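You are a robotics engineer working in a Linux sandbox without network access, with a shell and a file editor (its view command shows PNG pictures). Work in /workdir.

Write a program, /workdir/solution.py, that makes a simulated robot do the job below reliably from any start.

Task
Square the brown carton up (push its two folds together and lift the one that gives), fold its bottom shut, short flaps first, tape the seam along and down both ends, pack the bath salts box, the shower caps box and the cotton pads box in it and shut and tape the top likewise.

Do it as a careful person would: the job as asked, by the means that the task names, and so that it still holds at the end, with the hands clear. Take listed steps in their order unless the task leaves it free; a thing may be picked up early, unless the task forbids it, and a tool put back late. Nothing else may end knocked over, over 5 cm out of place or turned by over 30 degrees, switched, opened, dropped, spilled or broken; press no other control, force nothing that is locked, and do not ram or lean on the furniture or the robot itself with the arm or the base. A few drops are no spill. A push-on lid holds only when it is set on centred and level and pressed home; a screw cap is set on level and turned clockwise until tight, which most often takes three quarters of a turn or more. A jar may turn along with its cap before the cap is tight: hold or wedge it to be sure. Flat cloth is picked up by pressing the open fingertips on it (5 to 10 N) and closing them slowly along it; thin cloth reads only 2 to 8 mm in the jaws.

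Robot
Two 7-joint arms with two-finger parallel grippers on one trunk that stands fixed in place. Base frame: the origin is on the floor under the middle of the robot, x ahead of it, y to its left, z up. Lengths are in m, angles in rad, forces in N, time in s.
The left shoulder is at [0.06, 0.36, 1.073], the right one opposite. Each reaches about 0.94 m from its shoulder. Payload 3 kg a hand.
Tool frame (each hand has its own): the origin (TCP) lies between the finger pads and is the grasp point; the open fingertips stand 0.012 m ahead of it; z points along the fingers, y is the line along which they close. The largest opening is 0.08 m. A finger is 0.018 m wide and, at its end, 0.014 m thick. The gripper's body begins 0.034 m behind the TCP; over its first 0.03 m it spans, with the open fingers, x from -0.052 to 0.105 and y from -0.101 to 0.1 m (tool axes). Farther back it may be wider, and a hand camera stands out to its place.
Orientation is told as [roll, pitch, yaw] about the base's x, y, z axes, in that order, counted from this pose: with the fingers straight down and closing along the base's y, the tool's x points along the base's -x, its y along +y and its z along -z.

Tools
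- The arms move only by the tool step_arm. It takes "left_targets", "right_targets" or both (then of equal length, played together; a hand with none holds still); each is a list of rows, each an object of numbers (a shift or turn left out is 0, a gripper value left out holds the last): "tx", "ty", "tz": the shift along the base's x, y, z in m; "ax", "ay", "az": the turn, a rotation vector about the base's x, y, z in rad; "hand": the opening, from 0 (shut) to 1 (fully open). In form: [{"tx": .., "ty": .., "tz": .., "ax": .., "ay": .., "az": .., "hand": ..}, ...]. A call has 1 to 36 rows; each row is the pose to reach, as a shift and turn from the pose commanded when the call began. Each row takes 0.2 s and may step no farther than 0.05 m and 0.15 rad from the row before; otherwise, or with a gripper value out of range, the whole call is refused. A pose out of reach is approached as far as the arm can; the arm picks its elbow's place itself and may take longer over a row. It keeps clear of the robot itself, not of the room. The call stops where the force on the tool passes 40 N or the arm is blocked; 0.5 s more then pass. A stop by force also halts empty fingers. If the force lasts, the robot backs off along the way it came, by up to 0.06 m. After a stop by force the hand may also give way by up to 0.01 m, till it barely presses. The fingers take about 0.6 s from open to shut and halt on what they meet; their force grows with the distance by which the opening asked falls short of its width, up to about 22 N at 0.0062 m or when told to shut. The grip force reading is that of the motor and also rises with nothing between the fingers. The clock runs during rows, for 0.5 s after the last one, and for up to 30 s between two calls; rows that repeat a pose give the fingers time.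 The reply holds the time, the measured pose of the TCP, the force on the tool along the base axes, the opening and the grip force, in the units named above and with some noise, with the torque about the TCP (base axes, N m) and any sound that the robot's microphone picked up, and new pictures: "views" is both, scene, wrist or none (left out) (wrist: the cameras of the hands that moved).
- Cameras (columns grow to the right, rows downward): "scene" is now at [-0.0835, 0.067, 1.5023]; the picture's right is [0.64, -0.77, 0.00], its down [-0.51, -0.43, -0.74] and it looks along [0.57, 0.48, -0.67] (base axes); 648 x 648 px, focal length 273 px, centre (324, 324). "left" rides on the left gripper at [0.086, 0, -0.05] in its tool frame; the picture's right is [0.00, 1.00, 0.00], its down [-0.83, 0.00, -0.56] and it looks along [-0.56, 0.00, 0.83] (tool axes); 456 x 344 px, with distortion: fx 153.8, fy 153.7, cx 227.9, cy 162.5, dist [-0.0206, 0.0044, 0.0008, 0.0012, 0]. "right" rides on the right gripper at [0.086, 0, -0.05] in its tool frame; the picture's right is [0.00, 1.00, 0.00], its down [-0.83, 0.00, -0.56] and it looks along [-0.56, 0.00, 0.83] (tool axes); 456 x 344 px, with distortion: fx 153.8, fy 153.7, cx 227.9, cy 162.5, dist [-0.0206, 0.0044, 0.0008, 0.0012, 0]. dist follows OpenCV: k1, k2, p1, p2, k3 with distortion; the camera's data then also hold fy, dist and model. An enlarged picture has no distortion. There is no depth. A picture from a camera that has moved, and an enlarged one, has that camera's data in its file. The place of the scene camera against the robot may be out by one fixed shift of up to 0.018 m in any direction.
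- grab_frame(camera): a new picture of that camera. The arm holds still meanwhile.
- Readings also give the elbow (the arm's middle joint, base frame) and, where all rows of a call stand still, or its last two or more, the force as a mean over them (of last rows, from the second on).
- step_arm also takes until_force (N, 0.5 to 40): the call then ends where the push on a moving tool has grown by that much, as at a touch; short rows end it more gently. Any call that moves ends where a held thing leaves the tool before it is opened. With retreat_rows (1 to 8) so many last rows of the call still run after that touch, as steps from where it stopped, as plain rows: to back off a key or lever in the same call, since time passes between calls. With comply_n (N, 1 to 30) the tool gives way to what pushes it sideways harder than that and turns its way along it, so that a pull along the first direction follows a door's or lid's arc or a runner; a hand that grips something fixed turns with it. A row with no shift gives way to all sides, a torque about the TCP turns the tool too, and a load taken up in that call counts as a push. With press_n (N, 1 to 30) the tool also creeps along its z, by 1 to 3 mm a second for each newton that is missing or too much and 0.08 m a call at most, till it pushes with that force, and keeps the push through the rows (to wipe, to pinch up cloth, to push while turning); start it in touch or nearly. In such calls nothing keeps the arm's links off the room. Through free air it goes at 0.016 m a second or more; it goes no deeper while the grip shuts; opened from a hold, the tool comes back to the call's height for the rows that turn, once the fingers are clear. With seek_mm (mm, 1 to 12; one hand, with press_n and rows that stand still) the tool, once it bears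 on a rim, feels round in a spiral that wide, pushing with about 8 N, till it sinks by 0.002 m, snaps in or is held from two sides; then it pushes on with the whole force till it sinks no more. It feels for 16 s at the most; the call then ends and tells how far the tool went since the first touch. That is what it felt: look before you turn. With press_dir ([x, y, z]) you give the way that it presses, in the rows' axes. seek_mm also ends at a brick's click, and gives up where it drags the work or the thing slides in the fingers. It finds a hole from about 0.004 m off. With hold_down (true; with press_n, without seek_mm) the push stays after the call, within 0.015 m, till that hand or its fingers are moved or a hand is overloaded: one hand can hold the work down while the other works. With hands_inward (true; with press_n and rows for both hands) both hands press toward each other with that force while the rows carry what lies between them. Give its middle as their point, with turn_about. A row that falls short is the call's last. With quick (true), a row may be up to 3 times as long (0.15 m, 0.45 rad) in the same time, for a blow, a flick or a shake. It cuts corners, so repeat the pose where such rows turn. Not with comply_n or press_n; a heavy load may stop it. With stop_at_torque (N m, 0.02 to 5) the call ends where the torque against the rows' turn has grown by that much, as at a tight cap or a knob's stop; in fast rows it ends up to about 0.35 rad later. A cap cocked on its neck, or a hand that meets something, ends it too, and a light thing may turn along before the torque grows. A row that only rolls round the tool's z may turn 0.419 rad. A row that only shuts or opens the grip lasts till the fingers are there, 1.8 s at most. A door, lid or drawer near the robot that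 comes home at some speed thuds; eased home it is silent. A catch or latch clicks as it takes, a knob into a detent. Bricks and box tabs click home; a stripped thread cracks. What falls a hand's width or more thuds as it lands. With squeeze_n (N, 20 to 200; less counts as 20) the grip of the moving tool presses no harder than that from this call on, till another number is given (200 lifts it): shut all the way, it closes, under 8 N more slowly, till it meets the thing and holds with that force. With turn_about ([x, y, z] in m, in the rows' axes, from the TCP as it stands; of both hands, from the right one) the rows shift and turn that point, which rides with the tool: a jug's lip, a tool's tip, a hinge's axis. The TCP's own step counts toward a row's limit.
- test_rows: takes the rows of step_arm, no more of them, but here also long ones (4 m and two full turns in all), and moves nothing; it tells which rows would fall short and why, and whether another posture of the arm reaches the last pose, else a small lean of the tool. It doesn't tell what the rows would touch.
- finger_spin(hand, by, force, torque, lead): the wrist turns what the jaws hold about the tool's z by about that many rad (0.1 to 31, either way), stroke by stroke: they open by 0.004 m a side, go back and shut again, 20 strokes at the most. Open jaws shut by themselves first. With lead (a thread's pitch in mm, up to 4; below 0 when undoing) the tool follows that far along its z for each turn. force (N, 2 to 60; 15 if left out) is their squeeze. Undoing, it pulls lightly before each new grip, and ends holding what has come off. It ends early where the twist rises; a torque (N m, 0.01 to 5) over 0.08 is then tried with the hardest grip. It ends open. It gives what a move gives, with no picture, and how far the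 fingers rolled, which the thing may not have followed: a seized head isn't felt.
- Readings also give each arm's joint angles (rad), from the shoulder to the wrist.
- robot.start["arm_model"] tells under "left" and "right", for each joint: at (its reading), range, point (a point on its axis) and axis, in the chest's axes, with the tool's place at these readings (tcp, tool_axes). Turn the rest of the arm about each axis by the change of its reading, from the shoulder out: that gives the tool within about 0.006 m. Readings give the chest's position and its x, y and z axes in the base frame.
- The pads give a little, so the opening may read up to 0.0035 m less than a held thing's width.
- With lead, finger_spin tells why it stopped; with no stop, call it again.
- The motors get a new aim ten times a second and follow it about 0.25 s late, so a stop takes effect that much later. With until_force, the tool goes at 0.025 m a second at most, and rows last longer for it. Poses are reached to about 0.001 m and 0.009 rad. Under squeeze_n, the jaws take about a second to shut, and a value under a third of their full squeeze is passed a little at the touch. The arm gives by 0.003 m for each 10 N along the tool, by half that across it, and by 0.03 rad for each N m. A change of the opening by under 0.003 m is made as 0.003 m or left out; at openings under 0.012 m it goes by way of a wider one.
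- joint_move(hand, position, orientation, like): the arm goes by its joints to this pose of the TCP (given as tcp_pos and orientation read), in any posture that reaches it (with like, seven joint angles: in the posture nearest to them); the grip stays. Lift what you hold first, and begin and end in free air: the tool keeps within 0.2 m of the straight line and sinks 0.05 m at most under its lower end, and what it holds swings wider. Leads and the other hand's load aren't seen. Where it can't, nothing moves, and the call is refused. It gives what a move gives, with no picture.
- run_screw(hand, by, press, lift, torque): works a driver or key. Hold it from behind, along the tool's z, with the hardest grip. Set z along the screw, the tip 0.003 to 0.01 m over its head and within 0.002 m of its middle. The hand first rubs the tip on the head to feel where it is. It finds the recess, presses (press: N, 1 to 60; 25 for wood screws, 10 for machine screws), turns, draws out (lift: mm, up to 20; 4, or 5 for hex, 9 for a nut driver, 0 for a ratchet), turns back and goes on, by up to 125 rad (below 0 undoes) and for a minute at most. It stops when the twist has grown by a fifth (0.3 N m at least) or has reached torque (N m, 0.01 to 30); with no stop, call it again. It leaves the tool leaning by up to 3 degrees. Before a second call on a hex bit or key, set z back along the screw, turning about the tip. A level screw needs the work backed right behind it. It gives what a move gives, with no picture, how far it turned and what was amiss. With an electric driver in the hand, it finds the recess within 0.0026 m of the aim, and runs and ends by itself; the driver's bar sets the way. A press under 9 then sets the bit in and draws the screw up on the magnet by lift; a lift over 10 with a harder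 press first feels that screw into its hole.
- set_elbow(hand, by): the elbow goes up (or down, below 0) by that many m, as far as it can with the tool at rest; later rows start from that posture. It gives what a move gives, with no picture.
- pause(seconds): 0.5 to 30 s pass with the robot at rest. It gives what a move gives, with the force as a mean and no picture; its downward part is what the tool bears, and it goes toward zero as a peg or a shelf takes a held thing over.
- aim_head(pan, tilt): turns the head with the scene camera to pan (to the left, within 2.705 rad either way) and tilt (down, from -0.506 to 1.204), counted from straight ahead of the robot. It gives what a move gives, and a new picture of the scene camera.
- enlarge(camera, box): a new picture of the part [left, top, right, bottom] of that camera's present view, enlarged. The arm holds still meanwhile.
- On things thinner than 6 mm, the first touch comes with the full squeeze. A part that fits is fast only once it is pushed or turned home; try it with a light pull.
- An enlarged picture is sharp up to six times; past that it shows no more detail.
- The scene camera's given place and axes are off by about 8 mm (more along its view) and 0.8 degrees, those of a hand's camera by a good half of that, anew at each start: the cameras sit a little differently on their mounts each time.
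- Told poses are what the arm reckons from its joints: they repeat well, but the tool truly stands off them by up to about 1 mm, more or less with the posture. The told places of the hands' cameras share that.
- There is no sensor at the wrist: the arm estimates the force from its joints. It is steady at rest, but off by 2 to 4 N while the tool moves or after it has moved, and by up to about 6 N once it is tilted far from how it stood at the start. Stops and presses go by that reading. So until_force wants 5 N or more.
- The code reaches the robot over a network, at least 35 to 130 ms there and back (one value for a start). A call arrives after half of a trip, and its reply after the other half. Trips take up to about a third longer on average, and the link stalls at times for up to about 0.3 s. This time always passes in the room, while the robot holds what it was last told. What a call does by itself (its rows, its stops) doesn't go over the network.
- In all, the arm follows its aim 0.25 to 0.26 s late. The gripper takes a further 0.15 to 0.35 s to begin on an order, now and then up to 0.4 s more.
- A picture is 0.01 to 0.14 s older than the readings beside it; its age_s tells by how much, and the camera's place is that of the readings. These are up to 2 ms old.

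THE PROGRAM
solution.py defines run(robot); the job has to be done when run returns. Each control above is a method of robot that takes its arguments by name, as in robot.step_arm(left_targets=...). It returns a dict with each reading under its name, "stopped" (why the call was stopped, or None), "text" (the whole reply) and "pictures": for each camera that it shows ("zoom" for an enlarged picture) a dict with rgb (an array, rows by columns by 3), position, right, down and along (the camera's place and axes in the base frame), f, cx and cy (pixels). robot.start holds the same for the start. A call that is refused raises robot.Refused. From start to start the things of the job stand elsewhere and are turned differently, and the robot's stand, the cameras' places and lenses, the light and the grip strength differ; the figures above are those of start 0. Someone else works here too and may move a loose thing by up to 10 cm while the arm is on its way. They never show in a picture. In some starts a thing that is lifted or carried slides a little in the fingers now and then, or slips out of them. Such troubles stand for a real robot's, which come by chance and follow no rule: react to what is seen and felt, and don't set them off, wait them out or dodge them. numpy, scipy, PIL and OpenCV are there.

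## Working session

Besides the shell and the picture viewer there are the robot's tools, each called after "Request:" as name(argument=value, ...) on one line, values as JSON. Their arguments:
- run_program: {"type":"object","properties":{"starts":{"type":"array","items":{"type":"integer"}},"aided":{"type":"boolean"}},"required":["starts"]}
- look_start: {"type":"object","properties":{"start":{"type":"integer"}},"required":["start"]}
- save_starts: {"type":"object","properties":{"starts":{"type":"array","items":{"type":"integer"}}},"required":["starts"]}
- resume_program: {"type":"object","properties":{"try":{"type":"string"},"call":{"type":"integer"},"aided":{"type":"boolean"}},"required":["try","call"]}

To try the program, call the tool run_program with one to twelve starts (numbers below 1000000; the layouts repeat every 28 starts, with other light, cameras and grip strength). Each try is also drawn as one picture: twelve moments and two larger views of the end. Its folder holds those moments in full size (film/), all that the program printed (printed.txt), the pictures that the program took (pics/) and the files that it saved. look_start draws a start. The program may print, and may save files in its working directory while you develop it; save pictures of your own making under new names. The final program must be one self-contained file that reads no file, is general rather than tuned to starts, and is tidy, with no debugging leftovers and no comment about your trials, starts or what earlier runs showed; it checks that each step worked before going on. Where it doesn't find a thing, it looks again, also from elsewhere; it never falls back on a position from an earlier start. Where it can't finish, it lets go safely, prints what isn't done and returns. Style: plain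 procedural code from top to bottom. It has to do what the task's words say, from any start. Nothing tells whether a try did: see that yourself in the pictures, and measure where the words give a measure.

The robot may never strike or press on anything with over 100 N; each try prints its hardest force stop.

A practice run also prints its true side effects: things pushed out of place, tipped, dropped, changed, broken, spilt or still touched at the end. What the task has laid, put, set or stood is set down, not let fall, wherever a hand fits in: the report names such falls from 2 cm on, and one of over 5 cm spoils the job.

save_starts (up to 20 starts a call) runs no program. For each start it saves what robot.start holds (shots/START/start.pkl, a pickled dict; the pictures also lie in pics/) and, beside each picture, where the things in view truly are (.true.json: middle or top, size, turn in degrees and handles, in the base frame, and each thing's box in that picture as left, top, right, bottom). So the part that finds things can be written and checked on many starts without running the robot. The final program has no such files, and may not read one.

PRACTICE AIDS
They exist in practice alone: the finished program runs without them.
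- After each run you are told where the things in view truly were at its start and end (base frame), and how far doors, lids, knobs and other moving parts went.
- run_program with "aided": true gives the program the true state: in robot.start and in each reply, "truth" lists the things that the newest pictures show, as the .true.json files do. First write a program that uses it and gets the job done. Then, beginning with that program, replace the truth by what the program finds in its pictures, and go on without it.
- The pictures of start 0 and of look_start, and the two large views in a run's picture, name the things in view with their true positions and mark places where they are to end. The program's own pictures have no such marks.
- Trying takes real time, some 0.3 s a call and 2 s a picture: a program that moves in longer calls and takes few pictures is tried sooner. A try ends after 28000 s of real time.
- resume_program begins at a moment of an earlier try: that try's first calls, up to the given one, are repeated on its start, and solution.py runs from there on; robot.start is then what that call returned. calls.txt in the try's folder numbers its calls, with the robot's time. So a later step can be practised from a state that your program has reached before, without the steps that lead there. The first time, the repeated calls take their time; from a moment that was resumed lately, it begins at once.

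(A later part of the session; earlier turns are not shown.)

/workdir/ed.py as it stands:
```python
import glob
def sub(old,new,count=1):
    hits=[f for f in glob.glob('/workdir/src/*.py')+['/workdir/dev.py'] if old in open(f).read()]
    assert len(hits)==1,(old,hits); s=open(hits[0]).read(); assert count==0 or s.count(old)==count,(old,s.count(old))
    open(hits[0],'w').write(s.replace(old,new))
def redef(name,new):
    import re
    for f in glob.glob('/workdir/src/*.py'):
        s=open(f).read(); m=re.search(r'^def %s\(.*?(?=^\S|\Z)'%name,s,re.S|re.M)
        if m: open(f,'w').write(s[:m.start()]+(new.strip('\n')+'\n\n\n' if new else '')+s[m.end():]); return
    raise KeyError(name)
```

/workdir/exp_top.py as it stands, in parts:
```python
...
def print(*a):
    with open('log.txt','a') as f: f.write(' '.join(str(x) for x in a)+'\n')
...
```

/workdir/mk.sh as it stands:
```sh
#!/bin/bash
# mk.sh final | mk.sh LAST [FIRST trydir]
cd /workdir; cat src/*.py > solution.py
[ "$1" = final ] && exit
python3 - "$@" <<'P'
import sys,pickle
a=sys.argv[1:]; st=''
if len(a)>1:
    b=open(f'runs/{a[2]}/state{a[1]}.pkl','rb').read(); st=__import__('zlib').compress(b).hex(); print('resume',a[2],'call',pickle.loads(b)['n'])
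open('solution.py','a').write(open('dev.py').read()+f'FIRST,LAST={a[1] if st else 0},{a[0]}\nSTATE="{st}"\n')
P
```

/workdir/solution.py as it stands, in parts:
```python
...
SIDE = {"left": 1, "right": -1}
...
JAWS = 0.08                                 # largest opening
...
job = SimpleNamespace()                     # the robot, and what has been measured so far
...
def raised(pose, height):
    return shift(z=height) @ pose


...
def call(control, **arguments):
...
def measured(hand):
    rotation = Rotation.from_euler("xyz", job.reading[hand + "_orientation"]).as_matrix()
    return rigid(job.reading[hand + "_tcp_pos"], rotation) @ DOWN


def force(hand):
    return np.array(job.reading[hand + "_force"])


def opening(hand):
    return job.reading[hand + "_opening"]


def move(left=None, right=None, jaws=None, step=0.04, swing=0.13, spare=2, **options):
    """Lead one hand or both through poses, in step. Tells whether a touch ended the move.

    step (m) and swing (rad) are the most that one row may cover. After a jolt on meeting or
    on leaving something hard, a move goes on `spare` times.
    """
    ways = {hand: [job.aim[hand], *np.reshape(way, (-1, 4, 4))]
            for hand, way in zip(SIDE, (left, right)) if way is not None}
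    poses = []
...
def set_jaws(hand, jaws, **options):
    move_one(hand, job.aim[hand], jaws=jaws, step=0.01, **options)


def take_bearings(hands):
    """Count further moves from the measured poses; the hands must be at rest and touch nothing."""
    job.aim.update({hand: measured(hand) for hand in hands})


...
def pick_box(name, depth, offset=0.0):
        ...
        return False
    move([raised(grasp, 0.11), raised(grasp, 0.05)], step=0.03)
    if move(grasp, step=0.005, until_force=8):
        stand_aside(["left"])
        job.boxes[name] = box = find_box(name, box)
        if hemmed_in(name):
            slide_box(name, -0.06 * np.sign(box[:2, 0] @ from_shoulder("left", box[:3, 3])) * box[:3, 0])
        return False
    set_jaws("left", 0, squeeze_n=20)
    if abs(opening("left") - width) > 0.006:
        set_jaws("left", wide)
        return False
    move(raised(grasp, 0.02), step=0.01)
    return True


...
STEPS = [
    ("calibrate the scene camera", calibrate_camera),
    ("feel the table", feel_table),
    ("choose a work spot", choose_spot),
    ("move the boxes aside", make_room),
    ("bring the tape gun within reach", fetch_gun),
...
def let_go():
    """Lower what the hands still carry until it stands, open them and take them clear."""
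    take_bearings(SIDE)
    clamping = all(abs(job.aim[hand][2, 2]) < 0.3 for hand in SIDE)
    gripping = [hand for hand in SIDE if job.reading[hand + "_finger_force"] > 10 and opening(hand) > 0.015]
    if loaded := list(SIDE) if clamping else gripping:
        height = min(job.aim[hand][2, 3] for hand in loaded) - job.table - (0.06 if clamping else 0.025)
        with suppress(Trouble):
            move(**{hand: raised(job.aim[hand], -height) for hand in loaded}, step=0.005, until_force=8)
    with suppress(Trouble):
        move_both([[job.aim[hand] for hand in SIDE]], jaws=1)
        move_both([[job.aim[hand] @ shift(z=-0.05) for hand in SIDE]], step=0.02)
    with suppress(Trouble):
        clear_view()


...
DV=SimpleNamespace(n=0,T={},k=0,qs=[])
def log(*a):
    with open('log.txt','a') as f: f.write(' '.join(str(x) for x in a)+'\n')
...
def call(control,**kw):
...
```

```bash
cd /workdir && cat > /tmp/g.py <<'E'
import glob,re
for d in sorted(glob.glob('runs/07[056]_*')+glob.glob('runs/066_*')):
    L=open(d+'/trace.txt').read().split('\n'); o=[]; g=[]
    for a,b in zip(L,L[1:]):
        ma=re.findall(r' o([\d.]+)/(-?\d+)',a); mb=re.findall(r' o([\d.]+)/(-?\d+)',b)
        if ma and mb and 'pick_box' in b and int(ma[0][1])<5 and int(mb[0][1])>5: o.append('%s/%s'%mb[0])
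        if ma and mb and 'grip_handle' in b and int(mb[1][1])>5: g.append(mb[1][1])
    print(d[5:].replace('start',''),*o,'| gun',*g[:2])
E
python3 - < /tmp/g.py
```

```text
066_29 50.8/22 49.1/22 52.7/22 48.9/22 49.1/22 50.4/21 52.3/22 | gun 7 22
066_30 51.2/18 52.7/20 52.7/18 53.0/17 52.7/18 52.7/18 49.3/19 49.0/18 50.5/17 52.4/17 | gun 12 40
066_33 52.9/18 51.1/17 49.3/17 49.1/17 50.6/18 52.6/17 | gun 11 38
066_35 51.0/16 51.0/16 53.0/16 49.4/17 49.3/18 | gun 27
066_37 49.3/17 50.8/22 49.3/16 52.7/17 49.3/21 50.5/20 52.1/20 | gun 8 42
066_38 49.0/19 52.4/16 50.8/19 49.0/18 50.5/17 51.8/16 | gun 8 29
066_39 50.6/19 51.0/16 49.3/17 52.5/21 49.1/16 50.5/20 52.2/19 | gun 9 42
066_40 49.4/20 52.8/20 51.0/20 49.1/20 50.7/20 52.5/20 | gun 20 20
066_41 49.4/17 51.0/16 52.9/16 49.2/16 50.6/18 52.5/16 | gun 8 27
066_48 50.3/21 49.2/22 52.6/23 49.0/23 50.3/22 52.2/22 | gun 22 21
070_0 49.0/22 50.4/21 52.3/22 52.3/22 | gun 22 6
070_35 51.0/16 53.0/16 49.4/16 49.4/16 49.3/18 50.9/16 52.6/16 | gun 27 6
070_43 51.3/18 49.5/18 52.7/18 49.2/18 50.6/18 52.4/17 | gun 11 37
070_44 50.5/18 49.0/19 51.5/17 50.8/18 50.5/18 49.0/18 50.5/18 50.5/18 | gun 8 24
070_45 49.2/20 52.2/20 51.3/20 49.2/18 51.2/20 52.2/20 | gun 12 34
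070_47 49.3/19 49.3/18 51.1/18 52.9/17 | gun 6 28
070_49 49.1/19 52.8/18 49.1/18 50.7/19 52.5/19 | gun 10 33
070_50 51.0/16 49.3/17 52.9/16 49.2/16 51.0/15 52.4/18 | gun 27 8
070_52 | gun
070_54 49.4/18 52.8/18 49.4/18 50.5/17 52.4/17 | gun 7 29
075_52 49.1/18 52.6/20 0.0/26 51.1/20 49.1/20 49.1/20 50.7/20 52.6/20 | gun 8 33
075_56 | gun
075_57 51.0/18 49.3/18 52.8/17 49.1/19 50.6/17 52.4/17 | gun 8 28
075_58 50.9/19 52.5/18 49.1/17 | gun 12 38
075_59 50.7/18 49.2/18 52.5/19 48.9/19 50.7/19 52.2/19 | gun 7 31
075_60 49.3/18 50.8/19 52.6/20 49.0/18 50.8/20 52.2/19 | gun 12 41
075_61 52.7/20 50.8/21 50.8/21 49.3/17 49.0/20 50.5/19 52.2/20 | gun 9 42
075_62 49.2/19 52.8/18 49.2/18 50.4/19 52.0/19 | gun 10 32
075_63 50.8/19 52.4/19 49.0/18 49.0/18 50.5/18 0.0/19 52.1/18 52.1/18 | gun 24 24
075_64 49.2/20 52.8/19 50.8/19 49.2/19 50.4/19 52.0/19 | gun 7 32
075_65 49.3/16 51.0/16 52.9/17 49.2/17 50.5/20 52.4/21 | gun 7 42
075_66 49.3/19 52.5/19 50.8/18 49.0/19 50.5/19 52.2/18 | gun 24 6
076_56 49.3/19 50.6/17 52.6/17 | gun 8 29
076_58 50.8/19 52.7/18 | gun
076_67 51.2/18 49.4/18 52.8/19 | gun 11 37
076_68 49.4/18 52.8/17 50.9/19 49.2/18 50.6/16 52.6/17 52.6/18 | gun 6 27
076_69 49.2/18 50.6/17 52.3/16 49.2/17 50.6/17 52.3/16 | gun 13 45
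076_70 49.3/19 53.0/20 51.0/18 51.0/20 49.3/18 50.6/17 52.6/19 | gun 12 40
076_71 49.1/19 51.1/19 52.6/18 49.1/18 50.3/18 52.3/18 | gun 10 32
076_72 50.8/20 50.8/19 51.1/19 49.2/19 49.2/19 52.9/19 49.2/19 50.6/19 50.6/19 52.4/18 | gun 6 32
076_73 49.3/18 52.5/18 51.2/18 49.0/18 51.7/17 52.5/18 | gun 8 26
076_74 49.2/21 50.7/21 51.1/21 50.7/21 51.1/19 48.8/20 50.3/21 50.0/20 | gun 21 21
076_75 49.2/21 49.4/20 50.2/19 49.0/21 48.7/21 49.2/19 | gun 6 21
076_78 50.9/17 49.6/18 53.2/18 49.1/18 50.6/18 50.5/17 52.4/17 | gun 7 23
```

```bash
cd /workdir && grep -E '^(8[3-7]) ' runs/076_start75/trace.txt | cut -c1-100; ./mk.sh 3 3 076_start75; cat >> solution.py <<'E'
def exp():
    DV.n=85
    for short in (1,2,2.5,3,3.5,4,2.5,5,6,2.5):
        set_jaws('left',(54-short)/80,squeeze_n=20); a=(opening('left')*1000,job.reading['left_finger_force'])
        call('pause',seconds=2)
        log(short,'%.1f/%.1f'%a,'%.1f/%.1f'%(opening('left')*1000,job.reading['left_finger_force']))
        set_jaws('left',.9)
    move(raised(job.aim['left'],.06))
    set_jaws('left',51/80,squeeze_n=20); log('empty',opening('left')*1000,job.reading['left_finger_force'])
STEPS[3]=('exp',exp)
E
```

```text
84 pick_box:753 L(801,220,836) f(0,-1,3) o72.0/0 R(430,-500,1162) f(1,0,1) o24.5/0 w178 b:0,0,0,0 t:
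85 pick_box:754 L(801,220,786) f(-1,-1,3) o72.0/0 R(430,-500,1162) f(1,0,1) o24.5/0 w178 b:0,0,0,0 t
86 pick_box:760 L(801,220,786) f(-2,-1,6) o50.2/19 R(430,-500,1162) f(1,0,1) o24.5/0 w178 b:0,0,0,0 
87 pick_box:764 L(801,220,805) f(0,-1,2) o50.2/18 R(430,-500,1162) f(1,0,1) o24.5/0 w178 b:0,0,0,0 t
resume 076_start75 call 34
```

Request:
resume_program(try="076_start75", call=85)

```text
start 75: the program ran to its end; ended at 112 s after 2 calls; force stops 0; side effects: cotton pads is still touched; picture: runs/077_start75/film.png
truly, at the start (base frame, m): bath salts box middle [0.647, 0.186, 0.763], turned 106.0 degrees; brown carton inside top [0.668, -0.011, 0.812], turned -93.0 degrees; shower caps box middle [0.738, 0.254, 0.754], turned 147.0 degrees; cotton pads box middle [0.876, 0.204, 0.765], turned -23.0 degrees; brown carton back bottom flap middle [0.619, -0.148, 0.749], turned to 0.0 degrees (shut 90.0, open 0.0); brown carton back wall middle [0.702, -0.153, 0.749], turned to 178.0 degrees (shut 90.0, open 0.0); brown carton front bottom flap middle [0.627, -0.008, 0.74], turned to 0.0 degrees (shut 90.0, open 0.0); brown carton left bottom flap middle [0.633, 0.026, 0.746], turned to 0.0 degrees (shut 90.0, open 0.0); brown carton left wall middle [0.712, 0.022, 0.746], turned to 2.0 degrees (shut 90.0, open 0.0); brown carton back top flap middle [0.786, -0.158, 0.749], turned to 0.0 degrees (shut 90.0, open 0.0)
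truly, at the end (base frame, m): bath salts box middle [0.531, 0.4, 0.763], turned 180.0 degrees; brown carton inside top [0.669, -0.011, 0.812], turned -93.0 degrees; shower caps box middle [0.52, 0.515, 0.754], turned 180.0 degrees; cotton pads box middle [0.801, 0.221, 0.765], turned -22.0 degrees; brown carton left top flap middle [0.792, 0.017, 0.746], turned to 0.0 degrees (shut 90.0, open 0.0); brown carton left wall middle [0.713, 0.022, 0.746], turned to 2.0 degrees (shut 90.0, open 0.0); brown carton front top flap middle [0.794, -0.018, 0.74], turned to 0.0 degrees (shut 90.0, open 0.0); brown carton left bottom flap middle [0.633, 0.027, 0.746], turned to 0.0 degrees (shut 90.0, open 0.0); brown carton front bottom flap middle [0.627, -0.008, 0.74], turned to 0.0 degrees (shut 90.0, open 0.0); leaflet middle [1.086, 0.019, 0.871], turned -80.0 degrees; brown carton back top flap middle [0.786, -0.158, 0.749], turned to 0.0 degrees (shut 90.0, open 0.0); brown carton back wall middle [0.702, -0.153, 0.749], turned to 178.0 degrees (shut 90.0, open 0.0); brown carton back bottom flap middle [0.619, -0.148, 0.749], turned to 0.0 degrees (shut 90.0, open 0.0); brown carton right bottom flap middle [0.621, -0.183, 0.742], turned to -0.0 degrees (shut 90.0, open 0.0)
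truly, parts that move: brown carton back bottom flap turns from 90 (shut) to 0 (open) degrees: 0 at the start, 0 to 0 on the way, 0 at the end; brown carton back wall turns from 90 (shut) to 0 (open) degrees: 178 at the start, 178 to 178 on the way, 178 at the end; brown carton front bottom flap turns from 90 (shut) to 0 (open) degrees: 0 at the start, 0 to 0 on the way, 0 at the end; brown carton left bottom flap turns from 90 (shut) to 0 (open) degrees: 0 at the start, 0 to 0 on the way, 0 at the end; brown carton left wall turns from 90 (shut) to 0 (open) degrees: 2 at the start, 2 to 2 on the way, 2 at the end; brown carton back top flap turns from 90 (shut) to 0 (open) degrees: 0 at the start, 0 to 0 on the way, 0 at the end; brown carton left top flap turns from 90 (shut) to 0 (open) degrees: 0 at the start, 0 to 0 on the way, 0 at the end; brown carton front top flap turns from 90 (shut) to 0 (open) degrees: 0 at the start, 0 to 0 on the way, 0 at the end
```

```bash
cd /workdir && cat runs/077*/log.txt
```

```text
== 3 exp @34 t110
   [86] stopped in row 1 (left hand): the held thing left the tool
FAIL @86 Slipped('stopped in row 1 (left hand): the held thing left the tool; the commanded pose is now the measured one') [('exp', 1546), ('set_jaws', 233), ('move_one', 229), ('move', 214)]  [0.323, 1.042, -0.199, 1.203, 0.211, 0.92, -0.298] [-0.155, -0.527, -0.171, 2.349, -0.087, 1.312, -0.283]
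```

```bash
cd /workdir && ./mk.sh 3 3 076_start75; cat >> solution.py <<'E'
def exp():
    DV.n=85
    def sj(v,**k):
        with suppress(Slipped): set_jaws('left',v,**k)
    for short in (2,2.5,3,3.5,4,2.5,5,6,2.5):
        sj((54-short)/80,squeeze_n=20); a=(opening('left')*1000,job.reading['left_finger_force'])
        call('pause',seconds=2)
        log(short,'%.1f/%.1f'%a,'%.1f/%.1f'%(opening('left')*1000,job.reading['left_finger_force']))
        sj(.9)
    move(raised(job.aim['left'],.06))
    sj(51/80,squeeze_n=20); log('empty',opening('left')*1000,job.reading['left_finger_force'])
STEPS[3]=('exp',exp)
E
```

```text
resume 076_start75 call 34
```

Request:
resume_program(try="076_start75", call=85)

```text
start 75: the program ran to its end; ended at 158 s after 29 calls; force stops 0; side effects: none; picture: runs/078_start75/film.png
truly, at the start (base frame, m): bath salts box middle [0.647, 0.186, 0.763], turned 106.0 degrees; brown carton inside top [0.668, -0.011, 0.812], turned -93.0 degrees; shower caps box middle [0.738, 0.254, 0.754], turned 147.0 degrees; cotton pads box middle [0.876, 0.204, 0.765], turned -23.0 degrees; brown carton back bottom flap middle [0.619, -0.148, 0.749], turned to 0.0 degrees (shut 90.0, open 0.0); brown carton back wall middle [0.702, -0.153, 0.749], turned to 178.0 degrees (shut 90.0, open 0.0); brown carton front bottom flap middle [0.627, -0.008, 0.74], turned to 0.0 degrees (shut 90.0, open 0.0); brown carton left bottom flap middle [0.633, 0.026, 0.746], turned to 0.0 degrees (shut 90.0, open 0.0); brown carton left wall middle [0.712, 0.022, 0.746], turned to 2.0 degrees (shut 90.0, open 0.0); brown carton back top flap middle [0.786, -0.158, 0.749], turned to 0.0 degrees (shut 90.0, open 0.0)
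truly, at the end (base frame, m): brown carton middle [0.711, -0.013, 0.74], turned -93.0 degrees; bath salts box middle [0.531, 0.4, 0.763], turned 180.0 degrees; brown carton inside top [0.669, -0.011, 0.812], turned -93.0 degrees; shower caps box middle [0.52, 0.515, 0.754], turned 180.0 degrees; cotton pads box middle [0.801, 0.22, 0.765], turned -22.0 degrees; brown carton left top flap middle [0.792, 0.017, 0.746], turned to 0.0 degrees (shut 90.0, open 0.0); brown carton left wall middle [0.713, 0.022, 0.746], turned to 2.0 degrees (shut 90.0, open 0.0); brown carton front top flap middle [0.794, -0.018, 0.74], turned to 0.0 degrees (shut 90.0, open 0.0); brown carton left bottom flap middle [0.633, 0.027, 0.746], turned to 0.0 degrees (shut 90.0, open 0.0); brown carton front bottom flap middle [0.627, -0.008, 0.74], turned to 0.0 degrees (shut 90.0, open 0.0); leaflet middle [1.086, 0.019, 0.871], turned -80.0 degrees; brown carton back top flap middle [0.786, -0.158, 0.749], turned to 0.0 degrees (shut 90.0, open 0.0); brown carton back wall middle [0.702, -0.153, 0.749], turned to 178.0 degrees (shut 90.0, open 0.0); brown carton back bottom flap middle [0.619, -0.148, 0.749], turned to 0.0 degrees (shut 90.0, open 0.0)
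truly, parts that move: brown carton back bottom flap turns from 90 (shut) to 0 (open) degrees: 0 at the start, 0 to 0 on the way, 0 at the end; brown carton back wall turns from 90 (shut) to 0 (open) degrees: 178 at the start, 178 to 178 on the way, 178 at the end; brown carton front bottom flap turns from 90 (shut) to 0 (open) degrees: 0 at the start, 0 to 0 on the way, 0 at the end; brown carton left bottom flap turns from 90 (shut) to 0 (open) degrees: 0 at the start, 0 to 0 on the way, 0 at the end; brown carton left wall turns from 90 (shut) to 0 (open) degrees: 2 at the start, 2 to 2 on the way, 2 at the end; brown carton back top flap turns from 90 (shut) to 0 (open) degrees: 0 at the start, 0 to 0 on the way, 0 at the end; brown carton left top flap turns from 90 (shut) to 0 (open) degrees: 0 at the start, 0 to 0 on the way, 0 at the end; brown carton front top flap turns from 90 (shut) to 0 (open) degrees: 0 at the start, 0 to 0 on the way, 0 at the end
```

```bash
cd /workdir && cat runs/078*/log.txt
```

```text
== 3 exp @34 t110
2 53.3/5.7 53.3/6.2
2.5 53.3/7.5 53.3/7.0
3 53.0/9.2 53.0/9.7
3.5 53.0/10.6 53.0/10.8
4 52.8/13.2 52.8/13.3
2.5 53.3/8.1 53.3/7.0
5 52.8/12.8 52.8/12.2
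6 51.8/18.6 51.6/12.8
   [110] stopped in row 1 (left hand): the held thing left the tool
2.5 50.6/18.3 50.4/17.6
empty 50.4 0.0
== END @114 t158 
```

```bash
cd /workdir && python3 - <<'E'
from ed import *
sub("""    set_jaws("left", 0, squeeze_n=20)
    if abs(opening("left") - width) > 0.006:
""","""    set_jaws("left", (width - 0.004) / JAWS, squeeze_n=20)          # shut any farther, the jaws crush a light box
    if not gripping("left") or abs(opening("left") - width) > 0.006:
""")
sub('''def move(left=None''','''def gripping(hand):
    return job.reading[hand + "_finger_force"] > 4 and opening(hand) > 0.015


def move(left=None''')
sub('''    gripping = [hand for hand in SIDE if job.reading[hand + "_finger_force"] > 10 and opening(hand) > 0.015]
    if loaded := list(SIDE) if clamping else gripping:
''','''    if loaded := [hand for hand in SIDE if clamping or gripping(hand)]:
''')
E
./mk.sh 3 3 076_start58; cat >> solution.py <<'E'
def exp():
    DV.n=85
    top=job.aim['right']; on=raised(top,-.006)
    for st in (.001,.0003,.002,.0005,.001,.0003,.002,.0005,'p','p','u','u'):
        try:
            if st=='p': move(right=[top]*8,press_n=7)
            elif st=='u': move(right=on,step=.0005,until_force=6)
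            else: move(right=on,step=st,spare=0)
        except Trouble: pass
        log(st,force('right'),measured('right')[2,3])
        if st=='p': take_bearings(['right'])
        move(right=raised(top,.01),step=.005); take_bearings(['right']); move(right=top,step=.005)
STEPS[3]=('exp',exp)
E
```

```text
resume 076_start58 call 35
```

Request:
resume_program(try="076_start58", call=85)

```text
start 58: the program ran to its end; ended at 130 s after 5 calls; force stops 0; side effects: none; picture: runs/079_start58/film.png
truly, at the start (base frame, m): brown carton middle [0.578, -0.24, 0.745], turned -95.0 degrees; bath salts box middle [0.841, -0.175, 0.768], turned -87.0 degrees; brown carton inside top [0.536, -0.236, 0.817], turned -95.0 degrees; shower caps box middle [0.742, -0.001, 0.759], turned 63.0 degrees; cotton pads box middle [0.752, -0.13, 0.77], turned 44.0 degrees; brown carton back bottom flap middle [0.482, -0.372, 0.754], turned to 0.0 degrees (shut 90.0, open 0.0); brown carton back wall middle [0.565, -0.379, 0.754], turned to 178.0 degrees (shut 90.0, open 0.0); brown carton back top flap middle [0.649, -0.387, 0.754], turned to 0.0 degrees (shut 90.0, open 0.0); brown carton front bottom flap middle [0.494, -0.233, 0.745], turned to 0.0 degrees (shut 90.0, open 0.0); brown carton left bottom flap middle [0.501, -0.198, 0.752], turned to 0.0 degrees (shut 90.0, open 0.0); brown carton left wall middle [0.581, -0.205, 0.752], turned to 2.0 degrees (shut 90.0, open 0.0); brown carton front top flap middle [0.661, -0.247, 0.745], turned to 0.0 degrees (shut 90.0, open 0.0); brown carton left top flap middle [0.66, -0.212, 0.752], turned to 0.0 degrees (shut 90.0, open 0.0)
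truly, at the end (base frame, m): brown carton middle [0.574, -0.241, 0.745], turned -94.0 degrees; bath salts box middle [0.841, -0.175, 0.768], turned -87.0 degrees; brown carton inside top [0.532, -0.239, 0.817], turned -94.0 degrees; shower caps box middle [0.614, 0.29, 0.759], turned 172.0 degrees; cotton pads box middle [0.726, 0.274, 0.77], turned -8.0 degrees; brown carton back top flap middle [0.649, -0.386, 0.754], turned to 0.0 degrees (shut 90.0, open 0.0); brown carton front top flap middle [0.658, -0.246, 0.745], turned to 0.0 degrees (shut 90.0, open 0.0); brown carton left top flap middle [0.656, -0.211, 0.752], turned to 0.0 degrees (shut 90.0, open 0.0); brown carton back wall middle [0.565, -0.381, 0.754], turned to 178.0 degrees (shut 90.0, open 0.0); brown carton left wall middle [0.576, -0.206, 0.752], turned to 2.0 degrees (shut 90.0, open 0.0); brown carton back bottom flap middle [0.482, -0.376, 0.754], turned to 0.0 degrees (shut 90.0, open 0.0); brown carton front bottom flap middle [0.49, -0.236, 0.745], turned to 0.0 degrees (shut 90.0, open 0.0); brown carton left bottom flap middle [0.496, -0.201, 0.752], turned to 0.0 degrees (shut 90.0, open 0.0); brown carton right bottom flap middle [0.484, -0.411, 0.748], turned to -0.0 degrees (shut 90.0, open 0.0); leaflet middle [1.024, -0.385, 0.876], turned -94.0 degrees
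truly, parts that move: brown carton back bottom flap turns from 90 (shut) to 0 (open) degrees: 0 at the start, 0 to 0 on the way, 0 at the end; brown carton back wall turns from 90 (shut) to 0 (open) degrees: 178 at the start, 178 to 178 on the way, 178 at the end; brown carton back top flap turns from 90 (shut) to 0 (open) degrees: 0 at the start, 0 to 0 on the way, 0 at the end; brown carton front bottom flap turns from 90 (shut) to 0 (open) degrees: 0 at the start, 0 to 0 on the way, 0 at the end; brown carton left bottom flap turns from 90 (shut) to 0 (open) degrees: 0 at the start, 0 to 0 on the way, 0 at the end; brown carton left wall turns from 90 (shut) to 0 (open) degrees: 2 at the start, 2 to 2 on the way, 2 at the end; brown carton front top flap turns from 90 (shut) to 0 (open) degrees: 0 at the start, 0 to 0 on the way, 0 at the end; brown carton left top flap turns from 90 (shut) to 0 (open) degrees: 0 at the start, 0 to 0 on the way, 0 at the end
```

```bash
cd /workdir && cat runs/079*/log.txt
```

```text
== 3 exp @35 t115
0.001 [0.3 1.5 4.5] 0.8081
   [89] right hand out of reach, approached as far as the arm can: row 16 (row 16: joint 2, 7 at its end (1 is at the shoulder); short by 0.005 m and 0.035 rad)
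FAIL @89 Trouble('a pose is out of reach') [('exp', 1557), ('move', 218)]  [0.222, -0.187, -0.105, 2.217, -0.026, 1.114, -0.014] [-1.136, 1.723, 1.801, 1.969, -1.653, 1.616, -3.646]
```

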